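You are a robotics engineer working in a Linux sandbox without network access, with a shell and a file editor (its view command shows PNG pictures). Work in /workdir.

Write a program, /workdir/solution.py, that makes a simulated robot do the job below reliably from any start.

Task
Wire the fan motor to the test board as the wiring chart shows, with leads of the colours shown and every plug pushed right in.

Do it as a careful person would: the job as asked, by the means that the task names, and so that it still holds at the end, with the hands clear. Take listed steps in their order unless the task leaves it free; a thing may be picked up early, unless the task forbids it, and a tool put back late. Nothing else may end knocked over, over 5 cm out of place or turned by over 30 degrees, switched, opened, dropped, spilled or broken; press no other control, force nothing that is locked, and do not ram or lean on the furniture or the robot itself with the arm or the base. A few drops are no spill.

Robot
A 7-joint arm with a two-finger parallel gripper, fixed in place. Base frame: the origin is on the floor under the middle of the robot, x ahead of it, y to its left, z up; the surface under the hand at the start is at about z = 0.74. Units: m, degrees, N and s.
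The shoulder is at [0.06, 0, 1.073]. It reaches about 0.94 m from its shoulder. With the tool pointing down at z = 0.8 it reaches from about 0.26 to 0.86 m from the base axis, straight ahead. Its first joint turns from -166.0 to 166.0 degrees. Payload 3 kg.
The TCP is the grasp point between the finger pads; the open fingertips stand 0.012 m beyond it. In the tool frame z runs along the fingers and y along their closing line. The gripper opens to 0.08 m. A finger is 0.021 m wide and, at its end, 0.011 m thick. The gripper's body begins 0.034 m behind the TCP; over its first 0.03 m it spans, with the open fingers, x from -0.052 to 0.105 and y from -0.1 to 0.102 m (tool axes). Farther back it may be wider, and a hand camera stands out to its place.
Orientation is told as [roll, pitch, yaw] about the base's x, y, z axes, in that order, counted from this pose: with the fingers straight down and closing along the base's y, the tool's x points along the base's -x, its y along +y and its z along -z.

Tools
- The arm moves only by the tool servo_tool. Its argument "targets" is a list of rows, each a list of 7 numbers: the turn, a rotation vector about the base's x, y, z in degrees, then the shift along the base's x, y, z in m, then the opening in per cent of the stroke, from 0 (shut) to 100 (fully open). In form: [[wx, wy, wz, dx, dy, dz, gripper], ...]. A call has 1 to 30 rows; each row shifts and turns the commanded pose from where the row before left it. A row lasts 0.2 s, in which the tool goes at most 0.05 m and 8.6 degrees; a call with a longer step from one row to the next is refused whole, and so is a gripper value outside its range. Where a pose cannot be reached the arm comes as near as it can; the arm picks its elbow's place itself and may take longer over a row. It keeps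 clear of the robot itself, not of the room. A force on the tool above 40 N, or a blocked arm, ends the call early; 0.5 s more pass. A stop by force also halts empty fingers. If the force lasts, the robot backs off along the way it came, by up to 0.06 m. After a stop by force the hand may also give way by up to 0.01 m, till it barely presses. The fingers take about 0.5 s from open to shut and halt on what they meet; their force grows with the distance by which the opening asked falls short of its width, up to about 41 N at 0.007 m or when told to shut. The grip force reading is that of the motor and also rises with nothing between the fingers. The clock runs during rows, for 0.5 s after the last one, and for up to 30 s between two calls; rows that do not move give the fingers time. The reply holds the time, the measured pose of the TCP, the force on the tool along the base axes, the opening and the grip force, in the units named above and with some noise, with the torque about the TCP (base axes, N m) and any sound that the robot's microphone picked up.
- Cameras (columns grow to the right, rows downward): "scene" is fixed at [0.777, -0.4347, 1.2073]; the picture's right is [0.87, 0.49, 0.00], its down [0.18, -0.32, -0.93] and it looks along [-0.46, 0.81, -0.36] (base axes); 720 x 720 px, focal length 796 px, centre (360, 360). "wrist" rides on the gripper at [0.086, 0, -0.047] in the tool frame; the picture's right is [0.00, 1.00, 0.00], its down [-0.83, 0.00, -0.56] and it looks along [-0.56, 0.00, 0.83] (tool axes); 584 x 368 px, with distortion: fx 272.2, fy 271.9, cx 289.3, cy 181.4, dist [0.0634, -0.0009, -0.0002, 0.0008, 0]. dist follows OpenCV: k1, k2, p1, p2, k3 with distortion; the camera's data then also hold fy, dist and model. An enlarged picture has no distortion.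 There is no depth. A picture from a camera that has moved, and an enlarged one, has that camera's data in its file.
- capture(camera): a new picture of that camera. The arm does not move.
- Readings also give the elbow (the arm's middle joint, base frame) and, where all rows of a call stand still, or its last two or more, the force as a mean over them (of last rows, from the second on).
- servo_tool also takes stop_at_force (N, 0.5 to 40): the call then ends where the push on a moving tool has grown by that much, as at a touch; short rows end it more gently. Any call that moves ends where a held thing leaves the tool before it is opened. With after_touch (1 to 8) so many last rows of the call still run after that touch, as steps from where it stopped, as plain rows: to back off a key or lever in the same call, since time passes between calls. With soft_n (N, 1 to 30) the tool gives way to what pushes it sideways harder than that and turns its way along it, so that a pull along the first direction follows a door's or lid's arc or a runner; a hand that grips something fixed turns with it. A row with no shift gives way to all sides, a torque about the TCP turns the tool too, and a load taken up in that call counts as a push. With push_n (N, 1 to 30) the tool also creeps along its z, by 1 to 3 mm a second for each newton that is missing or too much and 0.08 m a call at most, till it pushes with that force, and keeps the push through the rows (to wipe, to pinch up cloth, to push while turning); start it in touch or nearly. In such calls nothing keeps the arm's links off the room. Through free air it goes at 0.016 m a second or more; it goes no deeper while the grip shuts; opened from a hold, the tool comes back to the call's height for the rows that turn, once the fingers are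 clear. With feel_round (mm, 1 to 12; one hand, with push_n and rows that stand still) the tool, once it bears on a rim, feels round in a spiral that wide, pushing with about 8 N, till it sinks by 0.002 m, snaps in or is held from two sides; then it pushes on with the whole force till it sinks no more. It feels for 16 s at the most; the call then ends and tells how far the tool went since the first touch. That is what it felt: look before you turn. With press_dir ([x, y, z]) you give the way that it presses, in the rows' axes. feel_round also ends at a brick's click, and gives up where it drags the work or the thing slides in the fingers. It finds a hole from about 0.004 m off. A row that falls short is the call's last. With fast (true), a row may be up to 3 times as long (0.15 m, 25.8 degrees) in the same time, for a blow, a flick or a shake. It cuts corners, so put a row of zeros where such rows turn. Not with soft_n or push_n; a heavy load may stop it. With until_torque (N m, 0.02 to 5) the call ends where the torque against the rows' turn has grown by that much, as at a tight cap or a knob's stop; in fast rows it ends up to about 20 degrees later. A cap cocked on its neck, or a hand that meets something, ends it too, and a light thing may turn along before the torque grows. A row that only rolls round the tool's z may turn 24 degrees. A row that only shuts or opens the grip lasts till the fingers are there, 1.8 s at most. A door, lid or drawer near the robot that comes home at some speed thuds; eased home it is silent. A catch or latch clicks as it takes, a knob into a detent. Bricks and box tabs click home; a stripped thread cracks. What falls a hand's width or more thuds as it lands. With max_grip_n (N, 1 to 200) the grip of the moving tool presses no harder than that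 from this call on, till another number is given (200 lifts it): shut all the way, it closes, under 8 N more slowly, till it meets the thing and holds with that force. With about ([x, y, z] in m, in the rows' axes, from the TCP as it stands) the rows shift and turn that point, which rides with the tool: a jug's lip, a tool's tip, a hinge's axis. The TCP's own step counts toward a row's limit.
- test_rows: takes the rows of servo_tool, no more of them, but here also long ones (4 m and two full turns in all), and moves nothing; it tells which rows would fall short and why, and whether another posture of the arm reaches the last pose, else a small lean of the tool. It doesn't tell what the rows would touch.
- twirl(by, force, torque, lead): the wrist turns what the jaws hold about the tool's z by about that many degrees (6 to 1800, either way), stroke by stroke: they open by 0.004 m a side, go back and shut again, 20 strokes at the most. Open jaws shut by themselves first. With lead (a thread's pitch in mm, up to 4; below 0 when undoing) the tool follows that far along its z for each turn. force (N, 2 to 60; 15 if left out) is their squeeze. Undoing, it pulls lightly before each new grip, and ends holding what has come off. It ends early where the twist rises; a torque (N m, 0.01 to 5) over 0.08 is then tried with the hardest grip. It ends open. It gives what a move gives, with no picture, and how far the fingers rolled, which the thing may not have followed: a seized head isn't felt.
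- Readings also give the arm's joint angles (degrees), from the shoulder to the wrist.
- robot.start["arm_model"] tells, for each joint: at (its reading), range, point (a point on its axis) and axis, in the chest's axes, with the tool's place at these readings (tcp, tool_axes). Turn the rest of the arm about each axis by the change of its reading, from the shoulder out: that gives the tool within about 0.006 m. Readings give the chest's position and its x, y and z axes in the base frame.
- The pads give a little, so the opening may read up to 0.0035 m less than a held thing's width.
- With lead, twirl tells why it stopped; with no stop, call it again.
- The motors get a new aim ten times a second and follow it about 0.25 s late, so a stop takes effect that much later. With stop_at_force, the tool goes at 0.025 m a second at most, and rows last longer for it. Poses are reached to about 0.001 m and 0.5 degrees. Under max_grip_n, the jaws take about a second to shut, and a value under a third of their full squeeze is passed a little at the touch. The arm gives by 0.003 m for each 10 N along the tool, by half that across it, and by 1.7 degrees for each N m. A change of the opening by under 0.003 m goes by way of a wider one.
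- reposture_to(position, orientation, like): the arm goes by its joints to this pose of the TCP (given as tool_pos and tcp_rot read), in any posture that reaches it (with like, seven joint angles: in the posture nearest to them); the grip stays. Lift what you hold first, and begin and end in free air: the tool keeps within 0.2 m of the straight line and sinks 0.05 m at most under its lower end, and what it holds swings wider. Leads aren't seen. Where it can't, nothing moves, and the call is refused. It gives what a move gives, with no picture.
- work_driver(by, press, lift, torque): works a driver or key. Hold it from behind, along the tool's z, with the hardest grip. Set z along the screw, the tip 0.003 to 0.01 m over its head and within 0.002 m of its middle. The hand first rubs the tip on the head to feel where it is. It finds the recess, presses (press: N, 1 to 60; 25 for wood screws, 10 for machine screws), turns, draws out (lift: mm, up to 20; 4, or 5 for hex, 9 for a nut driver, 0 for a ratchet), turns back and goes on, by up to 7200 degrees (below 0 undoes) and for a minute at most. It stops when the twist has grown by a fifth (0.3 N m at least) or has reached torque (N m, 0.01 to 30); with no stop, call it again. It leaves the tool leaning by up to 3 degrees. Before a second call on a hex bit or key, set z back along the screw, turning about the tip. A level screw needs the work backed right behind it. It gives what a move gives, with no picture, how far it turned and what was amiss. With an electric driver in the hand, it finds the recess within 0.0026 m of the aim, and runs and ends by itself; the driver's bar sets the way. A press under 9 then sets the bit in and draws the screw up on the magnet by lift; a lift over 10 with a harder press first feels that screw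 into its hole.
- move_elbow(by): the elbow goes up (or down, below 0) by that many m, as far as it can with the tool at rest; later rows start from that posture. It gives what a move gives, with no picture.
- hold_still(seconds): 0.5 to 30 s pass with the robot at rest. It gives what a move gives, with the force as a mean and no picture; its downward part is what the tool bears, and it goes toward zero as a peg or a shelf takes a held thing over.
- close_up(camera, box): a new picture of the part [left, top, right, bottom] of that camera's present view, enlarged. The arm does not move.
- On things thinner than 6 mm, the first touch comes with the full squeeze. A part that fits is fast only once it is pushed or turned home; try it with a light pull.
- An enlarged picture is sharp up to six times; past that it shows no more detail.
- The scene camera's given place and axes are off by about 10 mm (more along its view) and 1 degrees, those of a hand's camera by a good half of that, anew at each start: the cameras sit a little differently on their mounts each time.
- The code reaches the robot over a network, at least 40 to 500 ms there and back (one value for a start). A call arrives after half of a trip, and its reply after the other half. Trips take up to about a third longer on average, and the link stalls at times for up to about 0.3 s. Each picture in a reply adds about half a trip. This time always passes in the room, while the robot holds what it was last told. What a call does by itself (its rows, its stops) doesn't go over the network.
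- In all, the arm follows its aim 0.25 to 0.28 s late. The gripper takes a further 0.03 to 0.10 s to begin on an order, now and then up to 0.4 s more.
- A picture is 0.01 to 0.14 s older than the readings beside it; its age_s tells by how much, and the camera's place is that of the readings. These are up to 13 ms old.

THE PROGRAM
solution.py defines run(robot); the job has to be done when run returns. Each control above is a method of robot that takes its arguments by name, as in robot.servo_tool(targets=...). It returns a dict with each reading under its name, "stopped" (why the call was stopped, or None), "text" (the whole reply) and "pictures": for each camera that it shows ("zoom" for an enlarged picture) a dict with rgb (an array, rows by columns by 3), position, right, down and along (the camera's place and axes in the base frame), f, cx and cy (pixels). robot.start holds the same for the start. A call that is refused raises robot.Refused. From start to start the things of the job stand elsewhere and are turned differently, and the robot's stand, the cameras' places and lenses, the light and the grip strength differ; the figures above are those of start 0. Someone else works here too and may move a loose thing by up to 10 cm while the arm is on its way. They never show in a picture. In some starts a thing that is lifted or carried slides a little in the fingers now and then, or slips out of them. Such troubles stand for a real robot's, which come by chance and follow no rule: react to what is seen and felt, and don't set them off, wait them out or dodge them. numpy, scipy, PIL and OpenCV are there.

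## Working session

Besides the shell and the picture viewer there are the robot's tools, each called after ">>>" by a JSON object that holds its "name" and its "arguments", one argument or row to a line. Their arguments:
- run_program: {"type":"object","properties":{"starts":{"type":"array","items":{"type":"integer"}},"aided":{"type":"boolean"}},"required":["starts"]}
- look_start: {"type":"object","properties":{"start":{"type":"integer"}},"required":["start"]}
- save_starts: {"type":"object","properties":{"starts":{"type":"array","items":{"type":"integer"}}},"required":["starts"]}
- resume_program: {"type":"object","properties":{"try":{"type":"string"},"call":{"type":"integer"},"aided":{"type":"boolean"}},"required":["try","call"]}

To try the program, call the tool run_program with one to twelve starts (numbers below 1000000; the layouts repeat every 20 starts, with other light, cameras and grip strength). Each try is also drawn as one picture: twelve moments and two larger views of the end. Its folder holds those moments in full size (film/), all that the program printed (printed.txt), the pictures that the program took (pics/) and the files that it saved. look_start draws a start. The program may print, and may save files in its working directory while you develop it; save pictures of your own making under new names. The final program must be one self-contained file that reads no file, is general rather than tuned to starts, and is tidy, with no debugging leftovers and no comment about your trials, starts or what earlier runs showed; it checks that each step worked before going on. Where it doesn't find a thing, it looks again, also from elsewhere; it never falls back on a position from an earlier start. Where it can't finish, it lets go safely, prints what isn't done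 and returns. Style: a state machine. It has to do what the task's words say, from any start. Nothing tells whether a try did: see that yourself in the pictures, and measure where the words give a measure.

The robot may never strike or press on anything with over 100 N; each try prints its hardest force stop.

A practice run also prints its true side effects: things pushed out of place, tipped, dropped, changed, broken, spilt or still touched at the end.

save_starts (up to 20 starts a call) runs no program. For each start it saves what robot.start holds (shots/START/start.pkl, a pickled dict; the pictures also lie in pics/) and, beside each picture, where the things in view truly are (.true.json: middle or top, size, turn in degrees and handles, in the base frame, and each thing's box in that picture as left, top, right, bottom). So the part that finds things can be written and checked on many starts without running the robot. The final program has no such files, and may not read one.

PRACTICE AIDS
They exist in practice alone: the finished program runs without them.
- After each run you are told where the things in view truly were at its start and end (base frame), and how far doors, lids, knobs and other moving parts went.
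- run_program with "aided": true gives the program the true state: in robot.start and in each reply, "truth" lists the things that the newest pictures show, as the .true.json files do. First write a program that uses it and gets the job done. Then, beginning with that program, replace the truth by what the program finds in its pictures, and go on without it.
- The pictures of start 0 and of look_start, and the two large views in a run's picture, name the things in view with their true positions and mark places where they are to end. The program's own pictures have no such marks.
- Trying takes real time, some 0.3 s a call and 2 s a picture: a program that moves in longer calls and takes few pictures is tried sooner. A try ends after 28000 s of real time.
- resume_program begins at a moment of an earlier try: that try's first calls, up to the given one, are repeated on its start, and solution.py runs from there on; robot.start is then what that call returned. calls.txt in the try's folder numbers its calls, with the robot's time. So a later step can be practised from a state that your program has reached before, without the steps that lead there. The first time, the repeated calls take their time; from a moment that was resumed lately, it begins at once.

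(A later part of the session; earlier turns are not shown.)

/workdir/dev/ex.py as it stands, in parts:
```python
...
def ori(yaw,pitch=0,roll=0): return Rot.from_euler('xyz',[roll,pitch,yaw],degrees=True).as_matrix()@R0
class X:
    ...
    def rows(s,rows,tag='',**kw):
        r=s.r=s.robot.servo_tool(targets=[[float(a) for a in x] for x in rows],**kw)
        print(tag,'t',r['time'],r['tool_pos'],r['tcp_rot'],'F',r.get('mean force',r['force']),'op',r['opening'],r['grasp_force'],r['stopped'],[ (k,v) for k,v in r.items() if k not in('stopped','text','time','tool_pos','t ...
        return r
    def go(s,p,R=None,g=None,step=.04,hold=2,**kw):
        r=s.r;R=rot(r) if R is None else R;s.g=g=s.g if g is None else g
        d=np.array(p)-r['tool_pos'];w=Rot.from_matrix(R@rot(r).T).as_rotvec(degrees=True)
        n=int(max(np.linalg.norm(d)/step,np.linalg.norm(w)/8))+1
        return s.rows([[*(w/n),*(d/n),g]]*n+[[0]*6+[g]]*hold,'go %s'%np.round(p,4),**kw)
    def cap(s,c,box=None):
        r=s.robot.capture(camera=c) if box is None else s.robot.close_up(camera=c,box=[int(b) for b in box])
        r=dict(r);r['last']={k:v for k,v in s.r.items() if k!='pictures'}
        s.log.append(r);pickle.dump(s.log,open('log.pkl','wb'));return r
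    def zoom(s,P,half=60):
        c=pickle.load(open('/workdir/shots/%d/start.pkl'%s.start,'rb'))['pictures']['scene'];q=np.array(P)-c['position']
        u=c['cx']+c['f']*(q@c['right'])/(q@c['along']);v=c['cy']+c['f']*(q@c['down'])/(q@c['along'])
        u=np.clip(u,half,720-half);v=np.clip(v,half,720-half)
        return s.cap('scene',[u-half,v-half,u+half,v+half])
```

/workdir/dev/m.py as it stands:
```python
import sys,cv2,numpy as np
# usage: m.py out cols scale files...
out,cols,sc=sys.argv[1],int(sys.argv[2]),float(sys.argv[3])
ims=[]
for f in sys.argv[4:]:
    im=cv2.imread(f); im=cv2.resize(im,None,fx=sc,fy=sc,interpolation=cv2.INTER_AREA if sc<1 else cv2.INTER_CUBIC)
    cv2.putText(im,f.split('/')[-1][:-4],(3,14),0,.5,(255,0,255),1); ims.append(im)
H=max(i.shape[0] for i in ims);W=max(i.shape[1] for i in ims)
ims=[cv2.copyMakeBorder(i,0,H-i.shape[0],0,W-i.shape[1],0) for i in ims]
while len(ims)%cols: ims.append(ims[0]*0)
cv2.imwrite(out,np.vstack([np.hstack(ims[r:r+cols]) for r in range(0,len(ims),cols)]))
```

```bash
cd /workdir; D=$(ls -d runs/* | tail -1); echo $D; cut -c1-220 $D/printed.txt | head -30; python3 dev/m.py v/a.png 4 .7 $(ls $D/pics/*.png | tail -8)
```

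```text
runs/004_start0
start t 61.4 [0.3985, 0.3153, 0.7945] [0.0, -0.2, 52.9] F [-0.12, 0.26, -0.27] op 0.0107 40.8 None []
go [0.4623 0.3357 0.7936] t 62.9 [0.4634, 0.3375, 0.7928] [0.1, 0.0, 45.0] F [0.47, 0.07, -0.29] op 0.0107 41.4 None []
go [0.4792 0.3526 0.7936] t 64.3 [0.4794, 0.3523, 0.795] [0.2, 0.0, 45.0] F [0.4, -0.14, 0.09] op 0.0107 41.2 None []
   u,v,h err [  0.3348 -36.1223   1.4   ] F [ 0.6365 -0.07    0.2   ]
push t 66.3 [0.4804, 0.3525, 0.7952] [0.1, 0.0, 45.0] F [-0.16, -0.24, -0.18] op 0.0107 41.4 None []
   u,v,h err [  0.8995 -35.2731   1.6   ] F [0.2824 0.4246 0.3   ]
push t 67.6 [0.482, 0.3535, 0.7959] [0.1, 0.0, 45.0] F [0.06, 0.16, -0.06] op 0.0107 41.2 None []
   u,v,h err [  1.3217 -33.4342   2.3   ] F [ 0.4247 -0.4238 -0.4   ]
push t 69.0 [0.4836, 0.3546, 0.7959] [0.1, 0.0, 45.0] F [0.17, -0.01, -0.11] op 0.0107 41.2 None []
   u,v,h err [  1.6731 -31.5246   2.3   ] F [-0.6363 -0.0714  1.    ]
push t 70.3 [0.4857, 0.3569, 0.7958] [0.1, 0.0, 45.0] F [-0.27, 0.29, 0.37] op 0.0107 41.1 None []
   u,v,h err [  1.5281 -28.4135   2.2   ] F [ 0.0713 -0.4949  0.5   ]
push t 71.6 [0.4866, 0.3577, 0.7959] [0.2, 0.1, 45.1] F [-1.96, -0.97, 0.11] op 0.0107 40.8 None []
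   u,v,h err [  1.5975 -27.2114   2.3   ] F [-0.2085 -3.1822 -0.1   ]
push t 73.2 [0.4868, 0.3587, 0.7949] [0.2, 0.2, 45.1] F [-3.98, -2.68, -0.74] op 0.0107 41.0 None []
   u,v,h err [  1.0308 -26.3635   1.3   ] F [-1.7637 -3.6082 -1.3   ]
push t 74.6 [0.4876, 0.3611, 0.794] [0.2, 0.4, 45.3] F [-4.17, 0.4, -2.86] op 0.0107 40.8 None []
   u,v,h err [ -0.1031 -24.1021   0.4   ] F [-3.6747 -1.984  -3.    ]
push t 75.9 [0.4891, 0.3627, 0.7941] [0.2, 0.4, 45.2] F [-3.47, 0.05, -2.76] op 0.0107 41.0 None []
   u,v,h err [ -0.1763 -21.9101   0.5   ] F [-2.6846 -2.1243 -2.8   ]
push t 77.2 [0.4904, 0.3639, 0.7942] [0.2, 0.4, 45.3] F [-3.59, -0.09, -3.01] op 0.0107 40.9 None []
   u,v,h err [ -0.1076 -20.1423   0.6   ] F [-2.6851 -1.7001 -3.5   ]
push t 78.5 [0.4914, 0.3648, 0.794] [0.2, 0.3, 45.2] F [-2.89, 0.29, -3.44] op 0.0107 41.0 None []
   u,v,h err [ -0.0384 -18.7987   0.4   ] F [-2.4016 -2.2654 -3.2   ]
push t 79.9 [0.4927, 0.3663, 0.7941] [0.3, 0.4, 45.3] F [-5.09, -1.46, -2.76] op 0.0107 41.0 None []
   u,v,h err [ -0.182 -16.819   0.5  ] F [-1.6207 -5.0222 -3.8   ]
push t 81.4 [0.4935, 0.3668, 0.7941] [0.5, 0.4, 45.5] F [-8.18, -4.08, -1.38] op 0.0107 41.1 None []
   u,v,h err [  0.029  -15.8995   0.5   ] F [-2.4653 -8.4173 -1.5   ]
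push t 82.7 [0.4937, 0.3673, 0.794] [0.6, 0.4, 45.7] F [-10.59, -6.07, -0.38] op 0.0107 41.1 None []
   u,v,h err [ -0.1836 -15.4048   0.4   ] F [ -3.5221 -11.8833  -0.7   ]
```

View /workdir/v/a.png

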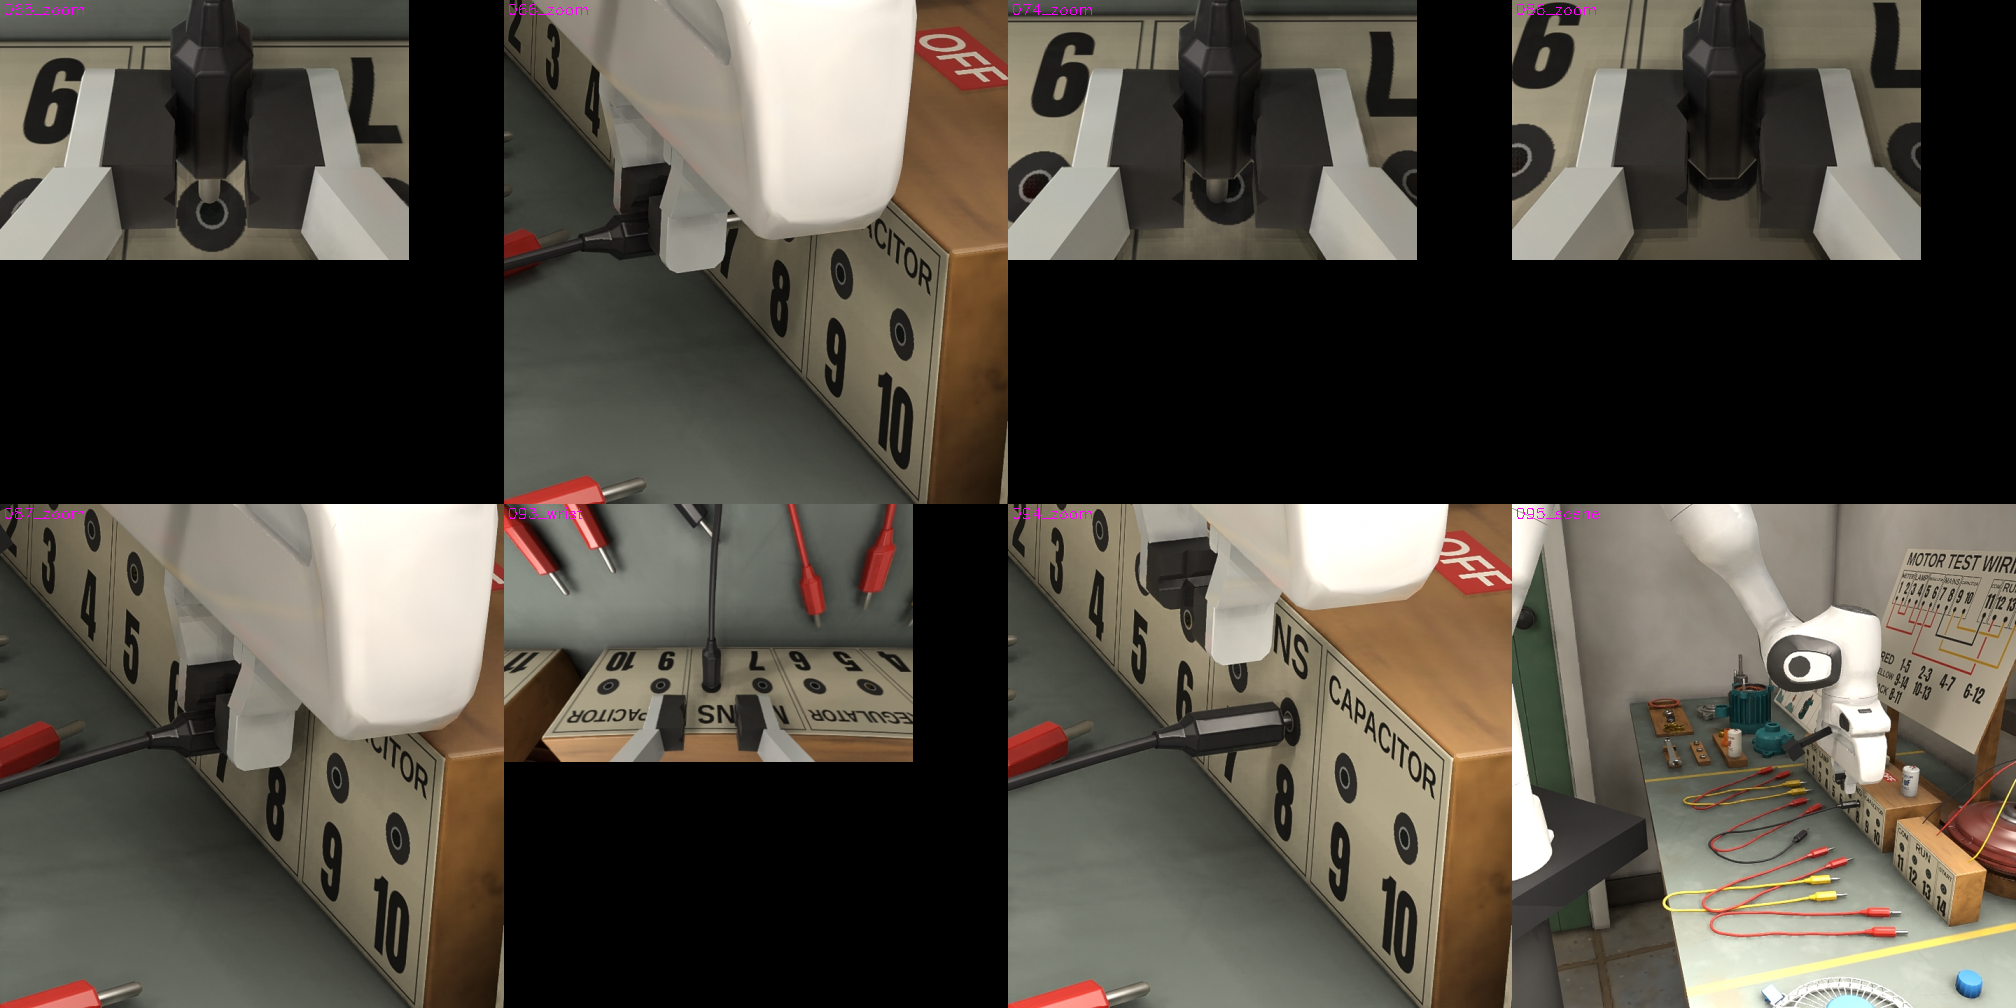

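```bash
cd /workdir; tail -12 runs/004_start0/calls.txt; cat > solution.py <<'E'
import sys;sys.path.insert(0,'/workdir/dev')
from ex import *
def run(robot):
    x=X(robot);x.start=0;x.g=0
    x.rows([[0]*6+[0]],'start')
    S0=np.array([.3218,.5614,0]);t=np.array([.7063,-.7079,0]);n=np.array([.7079,.7063,0]);z=np.array([0,0,1.])
    B=lambda u,v,h:S0+u*t+v*n+h*z
    R=ori(45);u=.037*7;h=.7846+.009
    def loc(): p=np.array(x.r['tool_pos'])-S0;print('   u,v,h err',np.array([p@t-u,p@n,p[2]-h])*1000,'F',np.array(x.r['force'])@np.array([t,n,z]).T)
    loc()
    for i in range(14):
        r=x.rows([[0,0,0,*(n*.0015),0]]+[[0]*6+[0]]*2,'push');loc()
        if np.array(r['mean force'])@n<-30: break
    x.cap('wrist',[192,242,392,368]);x.zoom(B(u,-.01,.785))
    for i in range(14):
        r=x.rows([[0,0,0,*(-n*.002),0]]+[[0]*6+[0]]*2,'pull');loc()
        if np.array(r['mean force'])@n>3: break
    x.rows([[0]*6+[30]],'open');x.g=30;loc()
    x.go(B(u,-.03,.83));x.cap('wrist');x.zoom(B(u,-.01,.785));r=x.cap('scene');print([a for a in r['truth'] if 'black' in a['name']])
E
```

```text
68 81.4 s servo_tool
69 82.7 s servo_tool
70 84.0 s servo_tool
71 84.2 s close_up
72 84.6 s close_up
73 86.0 s servo_tool
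74 87.4 s servo_tool
75 89.4 s servo_tool
76 90.8 s servo_tool
77 91.0 s capture
78 91.3 s close_up
79 91.6 s capture
```

>>> {"name": "resume_program", "arguments": {
  "try": "004_start0",
  "call": 70,
  "aided": true
}}

```text
start 0: the program ran to its end; ended at 106 s after 20 calls; force stops 0; side effects: none; picture: runs/005_start0/film.png
truly, at the start (base frame, m): red test lead middle [0.235, 0.388, 0.743]; red plug middle [0.251, 0.514, 0.746], turned -23.0 degrees; red plug middle [0.294, 0.512, 0.746], turned -20.0 degrees; yellow test lead middle [0.254, 0.372, 0.743]; yellow plug middle [0.333, 0.48, 0.746], turned -45.0 degrees; yellow plug middle [0.36, 0.451, 0.746], turned -44.0 degrees; red test lead middle [0.329, 0.287, 0.742]; red plug middle [0.381, 0.41, 0.746], turned -32.0 degrees; red plug middle [0.415, 0.389, 0.746], turned -32.0 degrees; black test lead middle [0.336, 0.199, 0.742]; black plug middle [0.399, 0.316, 0.746], turned -37.0 degrees; black plug middle [0.431, 0.292, 0.746], turned -37.0 degrees; red test lead middle [0.447, 0.137, 0.744]; red plug middle [0.489, 0.261, 0.746], turned -32.0 degrees; red plug middle [0.527, 0.246, 0.746], turned -32.0 degrees; yellow test lead middle [0.431, 0.093, 0.743]
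truly, at the end (base frame, m): red test lead middle [0.235, 0.388, 0.743]; red plug middle [0.251, 0.514, 0.746], turned -23.0 degrees; red plug middle [0.294, 0.512, 0.746], turned -20.0 degrees; yellow test lead middle [0.254, 0.372, 0.743]; yellow plug middle [0.333, 0.48, 0.746], turned -45.0 degrees; yellow plug middle [0.36, 0.451, 0.746], turned -44.0 degrees; red test lead middle [0.357, 0.282, 0.742]; red plug middle [0.381, 0.41, 0.746], turned -31.0 degrees; red plug middle [0.417, 0.401, 0.746], turned -18.0 degrees; black test lead middle [0.396, 0.244, 0.753]; black plug middle [0.498, 0.372, 0.785], turned -45.0 degrees; black plug middle [0.44, 0.294, 0.746], turned 1.0 degrees; red test lead middle [0.447, 0.137, 0.744]; red plug middle [0.489, 0.261, 0.746], turned -32.0 degrees; red plug middle [0.527, 0.246, 0.746], turned -32.0 degrees; yellow test lead middle [0.431, 0.093, 0.743]
88.6 [0.4966, 0.3695, 0.7943] [1.3, 0.5, 46.2] F [-13.81, -12.32, -0.51] op 0.0109 40.8 None [('heard', 'snap')]
   u,v,h err [  0.3073 -11.7981   0.7   ] F [ -0.3328 -18.3143   0.2   ]
push t 89.9 [0.4969, 0.3697, 0.7942] [1.4, 0.4, 46.2] F [-19.56, -14.47, 0.8] op 0.0109 40.6 None []
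   u,v,h err [  0.3776 -11.4444   0.6   ] F [ -3.1547 -24.1157   0.4   ]
push t 91.2 [0.4971, 0.3699, 0.7942] [1.4, 0.1, 46.1] F [-22.48, -18.2, 3.7] op 0.0109 41.4 None []
   u,v,h err [  0.3772 -11.1616   0.6   ] F [ -2.867 -28.358   3.4  ]
push t 92.6 [0.4971, 0.3705, 0.7941] [1.5, 0.0, 45.6] F [-28.47, -21.62, 6.42] op 0.0109 41.1 None []
   u,v,h err [ -0.0475 -10.7378   0.5   ] F [ -4.4145 -35.5722   6.5   ]
pull t 94.6 [0.4971, 0.3705, 0.7941] [1.6, 0.0, 45.5] F [-23.17, -19.55, 4.34] op 0.0109 41.2 None []
   u,v,h err [ -0.0475 -10.7378   0.5   ] F [ -3.2911 -28.4999   3.8   ]
pull t 95.9 [0.4971, 0.3705, 0.7941] [1.6, 0.0, 45.5] F [-16.5, -12.4, 1.48] op 0.0109 40.3 None []
   u,v,h err [ -0.0475 -10.7378   0.5   ] F [ -3.6539 -20.3686   1.2   ]
pull t 97.2 [0.4971, 0.3705, 0.7941] [1.6, 0.0, 45.5] F [-13.2, -9.75, -2.01] op 0.0109 40.9 None []
   u,v,h err [ -0.0475 -10.7378   0.5   ] F [ -2.7383 -17.1856  -1.4   ]
pull t 98.5 [0.4971, 0.3705, 0.7941] [1.6, 0.0, 45.4] F [-8.52, -6.94, -1.63] op 0.0109 41.0 None []
   u,v,h err [ -0.0475 -10.7378   0.5   ] F [ -1.473  -10.5375  -2.2   ]
pull t 99.9 [0.497, 0.3704, 0.7944] [1.3, 0.2, 45.4] F [-2.09, 0.0, -6.63] op 0.0107 41.0 None []
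   u,v,h err [ -0.0473 -10.8792   0.8   ] F [-2.2613 -1.2753 -6.7   ]
pull t 101.2 [0.4971, 0.3703, 0.7948] [1.0, 0.1, 45.3] F [1.29, 3.48, -6.84] op 0.0104 41.0 None []
   u,v,h err [  0.0941 -10.8791   1.2   ] F [-1.205   2.6149 -6.5   ]
open t 103.2 [0.4972, 0.3704, 0.7948] [1.2, 0.1, 45.3] F [-0.49, -0.73, -0.42] op 0.0239 0.0 None []
   u,v,h err [  0.0939 -10.7376   1.2   ] F [-0.283   0.1411 -0.7   ]
go [0.4835 0.3569 0.83  ] t 104.7 [0.4838, 0.3547, 0.8323] [0.1, -0.1, 44.8] F [-0.04, -0.23, 0.26] op 0.0239 0.0 None []
[{'name': 'black test lead', 'centre': [0.396, 0.244, 0.753], 'corners': [[0.317, 0.214, 0.745], [0.371, 0.174, 0.742], [0.479, 0.353, 0.785], [0.479, 0.353, 0.785]], 'top_z': 0.785}, {'name': 'black plug', 'centre': [0.498, 0.372, 0.785], 'size': [0.012, 0.012, 0.053], 'yaw': -45.0, 'tilt': 90, 'foot_top_z': [0.779, 0.791]}, {'name': 'black plug', 'centre': [0.44, 0.294, 0.746], 'size': [0.012, 0.012, 0.053], 'yaw': 1.0, 'tilt': 90, 'foot_top_z': [0.74, 0.752]}]
```

```bash
cd /workdir; D=$(ls -d runs/* | tail -1); echo $D; cut -c1-220 $D/printed.txt | head -24; python3 dev/m.py v/a.png 4 .7 $(ls $D/pics/*.png | tail -5 | head -4)
```

```text
runs/005_start0
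start t 84.6 [0.4945, 0.3679, 0.7939] [0.8, 0.4, 45.9] F [-13.45, -8.51, 0.33] op 0.0109 41.0 None []
   u,v,h err [ -0.0433 -14.4147   0.3   ] F [ -4.2258 -14.8539   0.3   ]
push t 85.9 [0.4946, 0.368, 0.7939] [0.8, 0.4, 45.8] F [-12.6, -10.38, 0.85] op 0.0109 41.4 None []
   u,v,h err [ -0.0435 -14.2733   0.3   ] F [ -1.679  -15.9824   0.2   ]
push t 87.2 [0.4958, 0.3688, 0.7941] [1.1, 0.5, 46.1] F [-12.93, -11.38, -0.73] op 0.0109 41.2 None []
   u,v,h err [  0.2377 -12.8588   0.5   ] F [ -0.7587 -16.9006  -0.7   ]
push t 88.6 [0.4966, 0.3695, 0.7943] [1.3, 0.5, 46.2] F [-13.81, -12.32, -0.51] op 0.0109 40.8 None [('heard', 'snap')]
   u,v,h err [  0.3073 -11.7981   0.7   ] F [ -0.3328 -18.3143   0.2   ]
push t 89.9 [0.4969, 0.3697, 0.7942] [1.4, 0.4, 46.2] F [-19.56, -14.47, 0.8] op 0.0109 40.6 None []
   u,v,h err [  0.3776 -11.4444   0.6   ] F [ -3.1547 -24.1157   0.4   ]
push t 91.2 [0.4971, 0.3699, 0.7942] [1.4, 0.1, 46.1] F [-22.48, -18.2, 3.7] op 0.0109 41.4 None []
   u,v,h err [  0.3772 -11.1616   0.6   ] F [ -2.867 -28.358   3.4  ]
push t 92.6 [0.4971, 0.3705, 0.7941] [1.5, 0.0, 45.6] F [-28.47, -21.62, 6.42] op 0.0109 41.1 None []
   u,v,h err [ -0.0475 -10.7378   0.5   ] F [ -4.4145 -35.5722   6.5   ]
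pull t 94.6 [0.4971, 0.3705, 0.7941] [1.6, 0.0, 45.5] F [-23.17, -19.55, 4.34] op 0.0109 41.2 None []
   u,v,h err [ -0.0475 -10.7378   0.5   ] F [ -3.2911 -28.4999   3.8   ]
pull t 95.9 [0.4971, 0.3705, 0.7941] [1.6, 0.0, 45.5] F [-16.5, -12.4, 1.48] op 0.0109 40.3 None []
   u,v,h err [ -0.0475 -10.7378   0.5   ] F [ -3.6539 -20.3686   1.2   ]
pull t 97.2 [0.4971, 0.3705, 0.7941] [1.6, 0.0, 45.5] F [-13.2, -9.75, -2.01] op 0.0109 40.9 None []
   u,v,h err [ -0.0475 -10.7378   0.5   ] F [ -2.7383 -17.1856  -1.4   ]
pull t 98.5 [0.4971, 0.3705, 0.7941] [1.6, 0.0, 45.4] F [-8.52, -6.94, -1.63] op 0.0109 41.0 None []
   u,v,h err [ -0.0475 -10.7378   0.5   ] F [ -1.473  -10.5375  -2.2   ]
pull t 99.9 [0.497, 0.3704, 0.7944] [1.3, 0.2, 45.4] F [-2.09, 0.0, -6.63] op 0.0107 41.0 None []
   u,v,h err [ -0.0473 -10.8792   0.8   ] F [-2.2613 -1.2753 -6.7   ]
```

View /workdir/v/a.png

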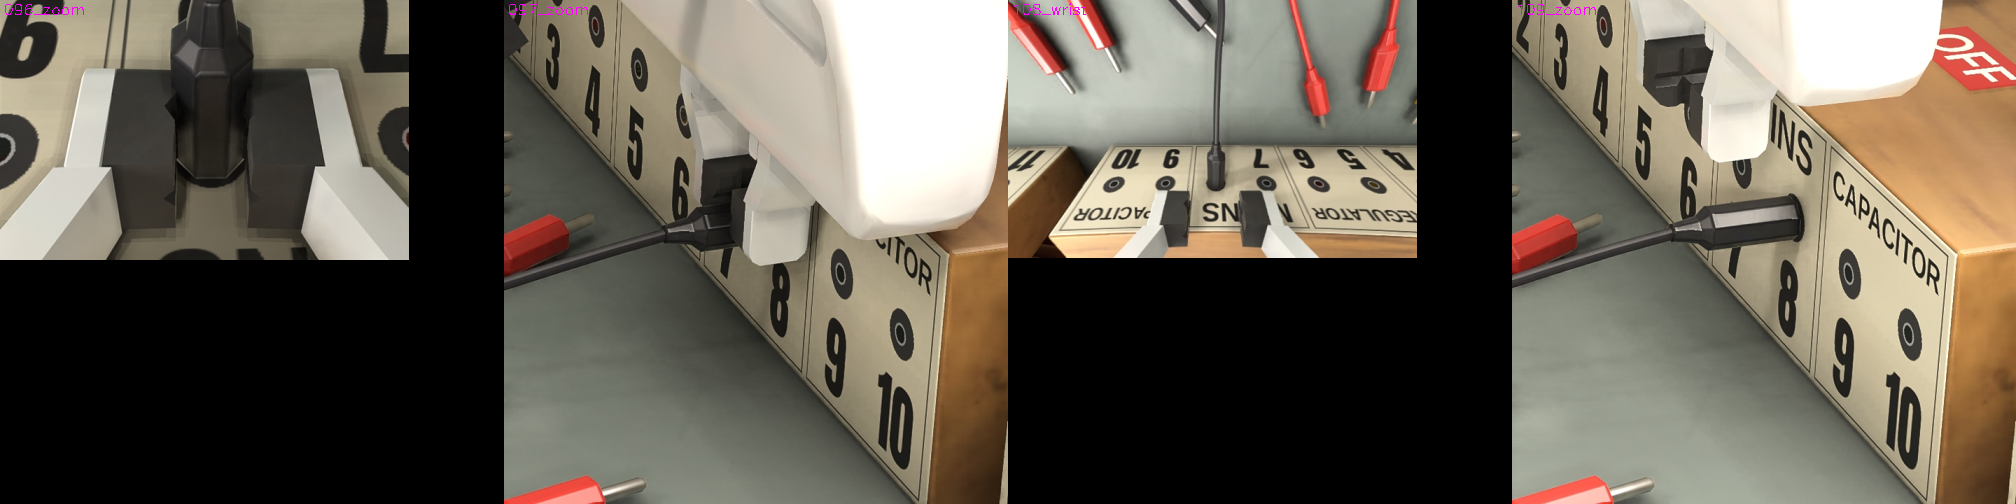

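```bash
cd /workdir; mkdir -p src; cat > src/10_base.py <<'E'
"""Wire the fan motor to the test board with the test leads, as the wiring chart shows."""
import itertools

import cv2
import numpy as np
from scipy import ndimage
from scipy.optimize import least_squares
from scipy.spatial.transform import Rotation

# Sizes of the equipment, in metres.
BENCH_Z = 0.74
SOCKET_PITCH = 0.037
SOCKET_HEIGHT = 0.045
DISC_WIDTH = 0.0143
BOARD_HEIGHT = 0.080
BOX_SOCKETS = (10, 4)

# The hand.
STROKE = 0.08
FINGER_TIP = 0.012
CAMERA_AT = np.array([0.0864, 0.0, -0.0473])
FRAME = (0, 0, 584, 368)
TOOL_DOWN = np.diag([-1.0, 1.0, -1.0])
UP = np.array([0.0, 0.0, 1.0])


class Trouble(Exception):
    """A step did not work; the text says which."""


def unit(v):
    return v / np.linalg.norm(v)


def heading(degrees):
    a = np.radians(degrees)
    return np.array([np.cos(a), np.sin(a), 0.0])


def wrap(degrees):
    return (degrees + 180.0) % 360.0 - 180.0


def attitude(yaw, pitch=0.0, roll=0.0):
    """Tool axes for a hand that faces along yaw; below zero, pitch leans the hand back."""
    return Rotation.from_euler("xyz", [roll, pitch, yaw], degrees=True).as_matrix() @ TOOL_DOWN


def moved(pose, shift):
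    return pose[0] + shift, pose[1]


class Frame:
    """Axes on the bench: x into the face of the board, y to the left, z up from the bench top."""

    def __init__(self, origin=(0.0, 0.0, BENCH_Z), yaw=0.0):
        self.origin = np.array(origin, float)
        self.axes = Rotation.from_euler("z", yaw, degrees=True).as_matrix()

    def pose(self, position, axes):
        return self.axes.T @ (np.asarray(position) - self.origin), self.axes.T @ axes


class Arm:
    """Moves the hand to poses in a frame, and keeps the last readings."""

    def __init__(self, robot):
        self.robot = robot
        self.frame = Frame()
        self.reply = robot.start
        self.gap = STROKE
        self.heard = ""
        self.aim = self.pose

    def use_frame(self, frame):
        old = self.frame
        self.aim = frame.pose(old.origin + old.axes @ self.aim[0], old.axes @ self.aim[1])
        self.frame = frame

    @property
    def pose(self):
        roll, pitch, yaw = self.reply["tcp_rot"]
        return self.frame.pose(self.reply["tool_pos"], attitude(yaw, pitch, roll))

    @property
    def force(self):
        return self.frame.axes.T @ self.reply.get("mean force", self.reply["force"])

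    @property
    def opening(self):
        return self.reply["opening"]

    def rows(self, start, end, step):
        shift = self.frame.axes @ (end[0] - start[0])
        turn = self.frame.axes @ Rotation.from_matrix(end[1] @ start[1].T).as_rotvec(degrees=True)
        count = int(max(np.linalg.norm(shift) / step, np.linalg.norm(turn) / 8.4)) + 1
        return [(turn / count, shift / count)] * count

    def move(self, *poses, gap=None, step=0.045, rest=0, **options):
        """Go through the poses in straight lines. False if the move was stopped on the way."""
        self.gap = self.gap if gap is None else gap
        percent = float(np.clip(100.0 * self.gap / STROKE, 0.0, 100.0))
        way = [self.aim, *poses]
        rows = [row for a, b in zip(way, way[1:]) for row in self.rows(a, b, step)]
        rows += [(np.zeros(3), np.zeros(3))] * (rest if rows else max(rest, 1))
        for first in range(0, len(rows), 30):
            targets = [[*map(float, turn), *map(float, shift), percent] for turn, shift in rows[first:first + 30]]
            self.reply = self.robot.servo_tool(targets=targets, **options)
            self.heard += str(self.reply.get("heard", ""))
            if self.reply["stopped"]:
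                self.aim = self.aim_after_stop(way)
                return False
        self.aim = way[-1]
        return True

    def aim_after_stop(self, way):
        position, axes = self.pose
        if len(way) == 2 and "row's line" in self.reply["stopped"] and np.allclose(way[0][1], way[1][1], atol=1e-3):
            along = unit(way[1][0] - way[0][0] + 1e-12)
            return way[0][0] + along * ((position - way[0][0]) @ along), way[1][1]
        return position, axes


class View:
    """An undistorted picture of the hand's camera, with the camera's corrected pose."""

    def __init__(self, picture, frame, mount):
        self.rgb = picture["rgb"]
        self.f = picture["f"]
        self.centre = np.array([picture["cx"], picture["cy"]]) - 0.5
        left, _, right = np.linalg.svd(np.array([picture["right"], picture["down"], picture["along"]]).T)
        self.given = frame.pose(picture["position"], left @ right)
        self.set_mount(mount)

    def set_mount(self, mount):
        position, axes = self.given
        self.position = position + axes @ mount[:3]
        self.axes = axes @ Rotation.from_rotvec(mount[3:6]).as_matrix()

    def depth(self, points):
        return (points - self.position) @ self.axes[:, 2]

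    def project(self, points):
        q = (points - self.position) @ self.axes
        return self.centre + self.f * q[..., :2] / np.maximum(q[..., 2:], 1e-4)

    def rays(self, pixels):
        xy = (np.asarray(pixels, float) - self.centre) / self.f
        return np.concatenate([xy, np.ones_like(xy[..., :1])], -1) @ self.axes.T

    def on_level(self, pixels, height):
        rays = self.rays(pixels)
        return self.position + rays * (height - self.position[2]) / np.minimum(rays[..., 2:], -1e-3)

    def homography(self, corner, across, down):
        """From the cells (column, row) of a flat grid to pixels."""
        lens = np.array([[self.f, 0, self.centre[0]], [0, self.f, self.centre[1]], [0, 0, 1]])
        return lens @ self.axes.T @ np.column_stack([across, down, corner - self.position])


class Eye:
    """The hand's camera, with the error of its mount once that is measured."""

    def __init__(self, arm):
        self.arm = arm
        self.mount = np.zeros(6)

    def look(self, box=FRAME):
        reply = self.arm.robot.close_up(camera="wrist", box=[int(b) for b in box])
        return View(reply["pictures"]["zoom"], self.arm.frame, self.mount)


def pose_for_camera(place, axes):
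    return np.asarray(place) - axes @ CAMERA_AT, axes


E
cat > src/20_board.py <<'E'
# ---------------------------------------------------------------- the sockets

def find_discs(view):
    """Pixel centres and widths of the dark oval spots in a picture."""
    grey = cv2.GaussianBlur(view.rgb.astype(np.float32).mean(2), (0, 0), 0.6)
    size = int(view.f * 0.13) | 1
    paper = cv2.morphologyEx(grey, cv2.MORPH_CLOSE, np.ones((size, size), np.uint8))
    dark = ndimage.binary_fill_holes(grey < 0.62 * paper)
    labels, _ = ndimage.label(dark)
    discs = []
    for index, (rows, cols) in enumerate(ndimage.find_objects(labels), 1):
        if min(rows.start, cols.start) < 3 or rows.stop > grey.shape[0] - 3 or cols.stop > grey.shape[1] - 3:
            continue
        window = np.s_[rows.start - 3:rows.stop + 3, cols.start - 3:cols.stop + 3]
        spot = (labels[window] == index).astype(np.uint8)
        outline = max(cv2.findContours(spot, cv2.RETR_EXTERNAL, cv2.CHAIN_APPROX_NONE)[0], key=len)
        if not 12 <= len(outline) <= 3 * size:
            continue
        centre, widths, angle = cv2.fitEllipse(outline)
        if min(widths) < max(3.0, 0.35 * max(widths)):
            continue
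        turn = cv2.getRotationMatrix2D((0, 0), angle, 1)[:, :2]
        radii = np.linalg.norm((outline[:, 0] - centre) @ turn.T / widths * 2, axis=1)
        if np.abs(radii - 1).max() * min(widths) / 2 > 0.8 + 0.02 * min(widths):
            continue
        kernel = np.ones((3, 3), np.uint8)
        grown = cv2.dilate(spot, kernel)
        light = np.median(grey[window][cv2.dilate(grown, kernel) > grown])
        deep = np.percentile(grey[window][spot > 0], 30)
        weight = np.clip((light - grey[window]) / max(light - deep, 1.0), 0, 1) * grown
        weight[cv2.erode(spot, kernel) > 0] = 1
        row, col = ndimage.center_of_mass(weight)
        discs.append((col + cols.start - 3, row + rows.start - 3, max(widths) + 1))
    return np.array(discs).reshape(-1, 3)


def socket_candidates(view):
    """Where the spots of a socket's size would be if they stood at a socket's height."""
    discs = find_discs(view)
    points = view.on_level(discs[:, :2], SOCKET_HEIGHT)
    widths = discs[:, 2] * view.depth(points) / view.f
    return points[(widths > 0.7 * DISC_WIDTH) & (widths < 1.45 * DISC_WIDTH)]


def longest_row(points):
    """The most points that stand in a line at the sockets' pitch: their mask, steps and line."""
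    best = np.zeros(len(points), bool), None, None, None
    for a, b in itertools.combinations(points, 2):
        if abs(np.linalg.norm(b - a) / SOCKET_PITCH - 1) > 0.15:
            continue
        origin, stride = a, b - a
        for reach in (2, 4, 9):
            steps = np.round((points - origin) @ stride / (stride @ stride))
            off = np.linalg.norm(points - origin - steps[:, None] * stride, axis=1)
            member = (off < 0.0035) & (np.abs(steps) <= reach)
            if len(set(steps[member])) < 2:
                break
            stride, origin = np.polyfit(steps[member], points[member], 1)
        else:
            if len(set(steps[member])) > (len(set(best[1])) if best[0].any() else 0):
                best = member, steps[member].astype(int), origin, stride
    return best


def socket_row(view, points, count=None):
    """Middle and facing of the best row of sockets, or of one with just that many; and the rest."""
    member, steps, origin, stride = longest_row(points)
    if member.sum() < 3 or (count and np.ptp(steps) != count - 1):
        return None, points
    middle = origin + stride * (steps.min() + steps.max()) / 2
    facing = unit(np.cross(UP, stride))
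    facing *= np.sign(facing @ (middle - view.position))
    return (middle, np.degrees(np.arctan2(facing[1], facing[0])), int(member.sum())), points[~member]


def socket_places(boxes):
    """Sockets 1 to 14, from x, y, z and yaw of the middle of each box's row."""
    places = []
    for (x, y, z, yaw), count in zip(boxes, BOX_SOCKETS):
        offsets = (np.arange(count) - (count - 1) / 2) * SOCKET_PITCH
        places.append(np.array([x, y, z]) + offsets[:, None] * heading(yaw - 90))
    return np.vstack(places)


def calibrate(views, boxes):
    """Fit the camera's mount and the two boxes to the sockets seen from many poses."""
    discs = [find_discs(view) for view in views]
    state = np.r_[np.zeros(6), np.ravel(boxes)]

    def predicted(values):
        places = socket_places(values[6:].reshape(2, 4))
        for view in views:
            view.set_mount(values[:6])
        return places, [view.project(places) for view in views]

    def misfit(values):
        pixels = predicted(values)[1]
        errors = [(pixels[v][s] - seen) * 280 / views[v].f for v, s, seen in matches]
        return np.r_[np.ravel(errors), values[:3] / 0.05, values[3:6] / 0.05]

    for reach, used in ((0.014, 2), (0.014, len(views)), (0.005, len(views)), (0.002, len(views))):
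        places, pixels = predicted(state)
        matches = []
        for v in range(used):
            for s, place in enumerate(places):
                scale = views[v].depth(place) / views[v].f
                off = np.linalg.norm(discs[v][:, :2] - pixels[v][s], axis=1) * scale
                off[np.abs(discs[v][:, 2] * scale / DISC_WIDTH - 1.1) > 0.35] = np.inf
                if len(off) and scale > 0 and off.min() < reach:
                    matches.append((v, s, discs[v][off.argmin(), :2]))
        if len(matches) < 12:
            raise Trouble("too few sockets were seen")
        scales = np.r_[np.full(6, 1e-3), [1e-3, 1e-3, 1e-3, 0.1] * 2]
        fit = least_squares(misfit, state, loss="cauchy", f_scale=40 * reach + 0.3, x_scale=scales)
        state = fit.x
    error = np.median(np.abs(fit.fun[:-6]))
    good_views = sum(sum(m[0] == v for m in matches) >= 3 for v in range(len(views)))
    if error > 0.4 or len({s for _, s, _ in matches}) < sum(BOX_SOCKETS) or good_views < len(views) - 2:
        raise Trouble("the sockets' pictures do not agree")
    return state[:6], state[6:].reshape(2, 4), error


def look_for_row(arm, eye):
    """Turn about the base, high over the bench, till a row of sockets shows."""
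    position = arm.pose[0]
    first = np.degrees(np.arctan2(position[1], position[0]))
    now = first
    for offset in (0, -35, 35, -70, 70, -110, 110):
        azimuth = np.clip(first + offset, -140, 140)
        count = int(abs(azimuth - now) / 15) + 1
        way = [(0.38 * heading(a) + 0.30 * UP, attitude(a, -12)) for a in np.linspace(now, azimuth, count + 1)[1:]]
        arm.move(*way, rest=1)
        now = azimuth
        points = []
        for box in ((0, 90, 320, 290), (264, 90, 584, 290)):
            view = eye.look(box)
            points.append(socket_candidates(view))
        row, _ = socket_row(view, np.vstack(points))
        if row and row[2] >= 4:
            return row
    raise Trouble("the test board was not found")


def find_boxes(arm, eye):
    """Stand before the sockets and tell the board's row of ten from the motor's row of four."""
    middle, yaw, _ = look_for_row(arm, eye)
    for aside in (-0.04, -0.12, 0.10, -0.20, 0.18):
        place = middle - 0.23 * heading(yaw) + aside * heading(yaw + 90) + 0.25 * UP
        arm.move(pose_for_camera(place, attitude(yaw, -5)), rest=2)
        views = [eye.look(box) for box in ((0, 90, 320, 290), (264, 90, 584, 290))]
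        points = np.vstack([socket_candidates(view) for view in views])
        board, rest = socket_row(views[0], points, BOX_SOCKETS[0])
        motor, _ = socket_row(views[0], rest, BOX_SOCKETS[1])
        if board and motor:
            return views, np.array([[*board[0], board[1]], [*motor[0], motor[1]]])
    raise Trouble("not all the sockets were found")


def measure_board(arm, eye):
    """Find the sockets, calibrate the camera on them, and set the arm's frame at socket 1."""
    views, boxes = find_boxes(arm, eye)
    middle, yaw = socket_places(boxes).mean(0), boxes[0, 3]
    for left, turn, pitch, roll, back, over in ((0.10, -35, 0, 0, 0.16, 0.17), (0.12, 0, 0, 22, 0.14, 0.17),
                                                (0.00, 0, 14, 0, 0.10, 0.20), (-0.10, 0, 0, -22, 0.14, 0.17),
                                                (-0.08, 35, 0, 0, 0.16, 0.17), (-0.12, -30, 0, 0, 0.16, 0.16),
                                                (0.00, 0, -14, 0, 0.19, 0.13)):
        target = middle + left * heading(yaw + 90)
        place = target - back * heading(yaw + turn) + over * UP
        arm.move(pose_for_camera(place, attitude(yaw + turn, pitch, roll)), rest=3)
        views.append(eye.look())
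    eye.mount, boxes, error = calibrate(views, boxes)
    places = socket_places(boxes) + arm.frame.origin
    frame = Frame(places[0] - SOCKET_HEIGHT * UP, boxes[0, 3])
    arm.use_frame(frame)
    yaws = np.repeat(wrap(boxes[:, 3] - boxes[0, 3]), BOX_SOCKETS)
    print("board", frame.origin.tolist(), boxes[0, 3], eye.mount.tolist(), error)
    return {n + 1: (frame.pose(place, np.eye(3))[0], yaws[n]) for n, place in enumerate(places)}


E
cat > dev/run_collect.py <<'E'
def run(robot):
    import pickle,time
    t0=time.time()
    np.set_printoptions(precision=4,suppress=True,linewidth=200)
    arm=Arm(robot);eye=Eye(arm)
    sockets=measure_board(arm,eye)
    print(sockets[10],sockets[11],sockets[14])
    views=[]
    for x,y,h,p in ((-.21,-.56,.33,18),(-.13,-.36,.33,26),(-.21,-.17,.33,18),(-.13,.03,.33,26)):
        tp=pose_for_camera([x,y,h],attitude(0,p));ok=arm.move(tp,rest=1);print(ok,(arm.pose[0]-tp[0])*1000,arm.reply['joint angles'])
        views.append(eye.look())
    tp=pose_for_camera([-.24,-.20,.36],attitude(0,-50));ok=arm.move(tp,rest=1);print(ok,(arm.pose[0]-tp[0])*1000,arm.reply['joint angles'])
    views.append(eye.look())
    pickle.dump(dict(origin=arm.frame.origin,axes=arm.frame.axes,mount=eye.mount,sockets=sockets,views=[v.__dict__ for v in views]),open('data.pkl','wb'))
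    print('real',time.time()-t0,arm.reply['time'])
E
cat src/10_base.py src/20_board.py dev/run_collect.py > solution.py
```

```text
(no output)
```

>>> {"name": "run_program", "arguments": {
  "starts": [3,4,10,11]
}}

```text
start 3: the program crashed; ended at 18 s after 18 calls; force stops 0; side effects: none; picture: runs/006_start3/film.png
truly, at the start (base frame, m): red test lead middle [0.226, 0.396, 0.742]; red plug middle [0.287, 0.513, 0.746], turned -36.0 degrees; red plug middle [0.319, 0.49, 0.746], turned -36.0 degrees; yellow test lead middle [0.232, 0.316, 0.742]; yellow plug middle [0.313, 0.422, 0.746], turned -45.0 degrees; yellow plug middle [0.34, 0.393, 0.746], turned -46.0 degrees; red test lead middle [0.315, 0.3, 0.742]; red plug middle [0.4, 0.403, 0.746], turned -48.0 degrees; red plug middle [0.427, 0.373, 0.746], turned -48.0 degrees; black test lead middle [0.364, 0.249, 0.742]; black plug middle [0.452, 0.348, 0.746], turned -50.0 degrees; black plug middle [0.478, 0.317, 0.746], turned -50.0 degrees; red test lead middle [0.412, 0.211, 0.742]; red plug middle [0.515, 0.294, 0.746], turned -60.0 degrees; red plug middle [0.535, 0.26, 0.746], turned -60.0 degrees; yellow test lead middle [0.461, 0.044, 0.744]
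truly, at the end (base frame, m): red test lead middle [0.226, 0.396, 0.742]; red plug middle [0.287, 0.513, 0.746], turned -36.0 degrees; red plug middle [0.319, 0.49, 0.746], turned -36.0 degrees; yellow test lead middle [0.232, 0.316, 0.742]; yellow plug middle [0.313, 0.422, 0.746], turned -45.0 degrees; yellow plug middle [0.34, 0.393, 0.746], turned -46.0 degrees; red test lead middle [0.315, 0.3, 0.742]; red plug middle [0.4, 0.403, 0.746], turned -48.0 degrees; red plug middle [0.427, 0.373, 0.746], turned -48.0 degrees; black test lead middle [0.364, 0.249, 0.742]; black plug middle [0.452, 0.348, 0.746], turned -50.0 degrees; black plug middle [0.478, 0.317, 0.746], turned -50.0 degrees; red test lead middle [0.412, 0.211, 0.742]; red plug middle [0.515, 0.294, 0.746], turned -60.0 degrees; red plug middle [0.535, 0.26, 0.746], turned -60.0 degrees; yellow test lead middle [0.461, 0.044, 0.744]
Traceback (most recent call last):
  File "solution.py", line 361, in run
    sockets=measure_board(arm,eye)
  File "solution.py", line 337, in measure_board
    views, boxes = find_boxes(arm, eye)
                   ~~~~~~~~~~^^^^^^^^^^
  File "solution.py", line 332, in find_boxes
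    raise Trouble("not all the sockets were found")
<run_path>.Trouble: not all the sockets were found

start 4: the program ran to its end; ended at 37 s after 33 calls; force stops 0; side effects: none; picture: runs/006_start4/film.png
truly, at the start (base frame, m): red test lead middle [0.23, 0.5, 0.743]; red plug middle [0.273, 0.626, 0.746], turned -28.0 degrees; red plug middle [0.307, 0.606, 0.746], turned -30.0 degrees; yellow test lead middle [0.226, 0.452, 0.743]; yellow plug middle [0.328, 0.536, 0.746], turned -58.0 degrees; yellow plug middle [0.349, 0.502, 0.746], turned -60.0 degrees; red test lead middle [0.305, 0.455, 0.743]; red plug middle [0.401, 0.54, 0.746], turned -61.0 degrees; red plug middle [0.429, 0.51, 0.746], turned -59.0 degrees; black test lead middle [0.381, 0.311, 0.742]; black plug middle [0.444, 0.428, 0.746], turned -37.0 degrees; black plug middle [0.476, 0.404, 0.746], turned -37.0 degrees; red test lead middle [0.426, 0.241, 0.742]; red plug middle [0.506, 0.347, 0.746], turned -46.0 degrees; red plug middle [0.534, 0.319, 0.746], turned -46.0 degrees; yellow test lead middle [0.508, 0.192, 0.742]
truly, at the end (base frame, m): red test lead middle [0.23, 0.5, 0.743]; red plug middle [0.273, 0.626, 0.746], turned -28.0 degrees; red plug middle [0.307, 0.606, 0.746], turned -30.0 degrees; yellow test lead middle [0.226, 0.452, 0.743]; yellow plug middle [0.328, 0.536, 0.746], turned -58.0 degrees; yellow plug middle [0.349, 0.502, 0.746], turned -60.0 degrees; red test lead middle [0.305, 0.455, 0.743]; red plug middle [0.401, 0.54, 0.746], turned -61.0 degrees; red plug middle [0.429, 0.51, 0.746], turned -59.0 degrees; black test lead middle [0.381, 0.311, 0.742]; black plug middle [0.444, 0.428, 0.746], turned -37.0 degrees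; black plug middle [0.476, 0.404, 0.746], turned -37.0 degrees; red test lead middle [0.426, 0.241, 0.742]; red plug middle [0.506, 0.347, 0.746], turned -46.0 degrees; red plug middle [0.534, 0.319, 0.746], turned -46.0 degrees; yellow test lead middle [0.508, 0.192, 0.742]
board [0.35671250338514726, 0.6679200797163987, 0.7391153313545649] 44.964699296158955 [-0.0007468410931671779, -0.004839089832132708, -0.0026976376787285162, 0.009352100223480571, -0.007488488682915915, 0.005562018466279465] 0.056420607129700484
(array([-0.   , -0.333,  0.045]), np.float64(0.0)) (array([ 0.0002, -0.412 ,  0.0449]), np.float64(0.04083627858531713)) (array([ 0.0003, -0.523 ,  0.0449]), np.float64(0.04083627858531713))
True [-0.2089 -1.5361 -1.2313] [31.5, 26.3, -15.7, 92.1, -1.5, 78.5, -28.3]
True [ 1.0829 -1.0278 -0.3271] [44.4, 34.1, -10.0, 79.8, 1.4, 92.4, -10.2]
True [ 0.8936 -0.2932  0.0687] [55.9, 14.6, -2.3, 107.9, 3.2, 75.3, 7.5]
True [-1.492   0.92   -0.2271] [65.8, 46.1, 3.0, 59.3, 8.0, 98.6, 22.9]
True [-0.8001  1.1351  0.3023] [43.7, -17.6, 2.3, 147.3, -39.1, 0.5, 40.4]
real 44.3101966381073 36.6

start 10: the program ran to its end; ended at 45 s after 33 calls; force stops 0; side effects: none; picture: runs/006_start10/film.png
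truly, at the start (base frame, m): red test lead middle [0.085, 0.626, 0.75]; red plug middle [0.184, 0.711, 0.746], turned -59.0 degrees; red plug middle [0.204, 0.676, 0.746], turned -59.0 degrees; yellow test lead middle [0.157, 0.501, 0.742]; yellow plug middle [0.254, 0.592, 0.746], turned -55.0 degrees; yellow plug middle [0.277, 0.559, 0.746], turned -55.0 degrees; red test lead middle [0.209, 0.435, 0.742]; red plug middle [0.308, 0.523, 0.746], turned -57.0 degrees; red plug middle [0.329, 0.49, 0.746], turned -57.0 degrees; black test lead middle [0.29, 0.401, 0.742]; black plug middle [0.389, 0.489, 0.746], turned -57.0 degrees; black plug middle [0.411, 0.455, 0.746], turned -57.0 degrees; red test lead middle [0.329, 0.279, 0.742]; red plug middle [0.4, 0.392, 0.746], turned -41.0 degrees; red plug middle [0.43, 0.365, 0.746], turned -41.0 degrees; yellow test lead middle [0.382, 0.213, 0.742]
truly, at the end (base frame, m): red test lead middle [0.085, 0.626, 0.75]; red plug middle [0.184, 0.711, 0.746], turned -59.0 degrees; red plug middle [0.204, 0.676, 0.746], turned -59.0 degrees; yellow test lead middle [0.157, 0.501, 0.742]; yellow plug middle [0.254, 0.592, 0.746], turned -55.0 degrees; yellow plug middle [0.277, 0.559, 0.746], turned -55.0 degrees; red test lead middle [0.209, 0.435, 0.742]; red plug middle [0.308, 0.523, 0.746], turned -57.0 degrees; red plug middle [0.329, 0.49, 0.746], turned -57.0 degrees; black test lead middle [0.29, 0.401, 0.742]; black plug middle [0.389, 0.489, 0.746], turned -57.0 degrees; black plug middle [0.411, 0.455, 0.746], turned -57.0 degrees; red test lead middle [0.329, 0.279, 0.742]; red plug middle [0.4, 0.392, 0.746], turned -41.0 degrees; red plug middle [0.43, 0.365, 0.746], turned -41.0 degrees; yellow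 test lead middle [0.382, 0.213, 0.742]
board [0.2506677184162681, 0.7032090774325787, 0.7395251792704609] 44.94674480481921 [0.005647375829201145, 0.0005383877404360605, 0.0026687521092246523, 0.0017980345953307636, 0.011099967838400357, 0.0022796687501117894] 0.05899166243979927
(array([-0.   , -0.333,  0.045]), np.float64(0.0)) (array([ 0.0005, -0.4122,  0.0445]), np.float64(-0.03322301662990412)) (array([ 0.0004, -0.5232,  0.0445]), np.float64(-0.03322301662990412))
True [0.0047 0.3752 0.2589] [33.4, 10.6, -8.7, 113.8, -4.7, 72.5, -18.4]
True [-0.2518  1.5407  0.763 ] [47.8, 22.2, -2.8, 97.7, 1.1, 86.0, 0.0]
True [3.3887 1.6207 0.1589] [58.1, 11.1, 6.7, 113.0, 5.0, 73.1, 18.0]
True [-2.3101  0.1649 -0.937 ] [70.1, 45.8, 10.0, 60.9, 7.0, 95.5, 32.9]
True [-1.4733 -1.9768  0.8924] [49.5, -24.0, 9.6, 149.1, -52.4, 9.7, 63.7]
real 49.75069236755371 44.3

start 11: the program crashed; ended at 19 s after 18 calls; force stops 0; side effects: none; picture: runs/006_start11/film.png
truly, at the start (base frame, m): red test lead middle [0.121, 0.426, 0.742]; red plug middle [0.217, 0.517, 0.746], turned -55.0 degrees; red plug middle [0.24, 0.484, 0.746], turned -55.0 degrees; yellow test lead middle [0.222, 0.36, 0.742]; yellow plug middle [0.293, 0.473, 0.746], turned -41.0 degrees; yellow plug middle [0.323, 0.447, 0.746], turned -41.0 degrees; red test lead middle [0.268, 0.296, 0.742]; red plug middle [0.334, 0.411, 0.746], turned -39.0 degrees; red plug middle [0.365, 0.386, 0.746], turned -39.0 degrees; black test lead middle [0.34, 0.248, 0.742]; black plug middle [0.405, 0.364, 0.746], turned -37.0 degrees; black plug middle [0.437, 0.34, 0.746], turned -37.0 degrees; red test lead middle [0.334, 0.163, 0.742]; red plug middle [0.413, 0.27, 0.746], turned -45.0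 degrees; red plug middle [0.44, 0.241, 0.746], turned -45.0 degrees; yellow test lead middle [0.4, 0.122, 0.742]
truly, at the end (base frame, m): red test lead middle [0.121, 0.426, 0.742]; red plug middle [0.217, 0.517, 0.746], turned -55.0 degrees; red plug middle [0.24, 0.484, 0.746], turned -55.0 degrees; yellow test lead middle [0.222, 0.36, 0.742]; yellow plug middle [0.293, 0.473, 0.746], turned -41.0 degrees; yellow plug middle [0.323, 0.447, 0.746], turned -41.0 degrees; red test lead middle [0.268, 0.296, 0.742]; red plug middle [0.334, 0.411, 0.746], turned -39.0 degrees; red plug middle [0.365, 0.386, 0.746], turned -39.0 degrees; black test lead middle [0.34, 0.248, 0.742]; black plug middle [0.405, 0.364, 0.746], turned -37.0 degrees; black plug middle [0.437, 0.34, 0.746], turned -37.0 degrees; red test lead middle [0.334, 0.163, 0.742]; red plug middle [0.413, 0.27, 0.746], turned -45.0 degrees; red plug middle [0.44, 0.241, 0.746], turned -45.0 degrees; yellow test lead middle [0.4, 0.122, 0.742]
Traceback (most recent call last):
  File "solution.py", line 361, in run
    sockets=measure_board(arm,eye)
  File "solution.py", line 337, in measure_board
    views, boxes = find_boxes(arm, eye)
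                   ~~~~~~~~~~^^^^^^^^^^
  File "solution.py", line 332, in find_boxes
    raise Trouble("not all the sockets were found")
<run_path>.Trouble: not all the sockets were found
```

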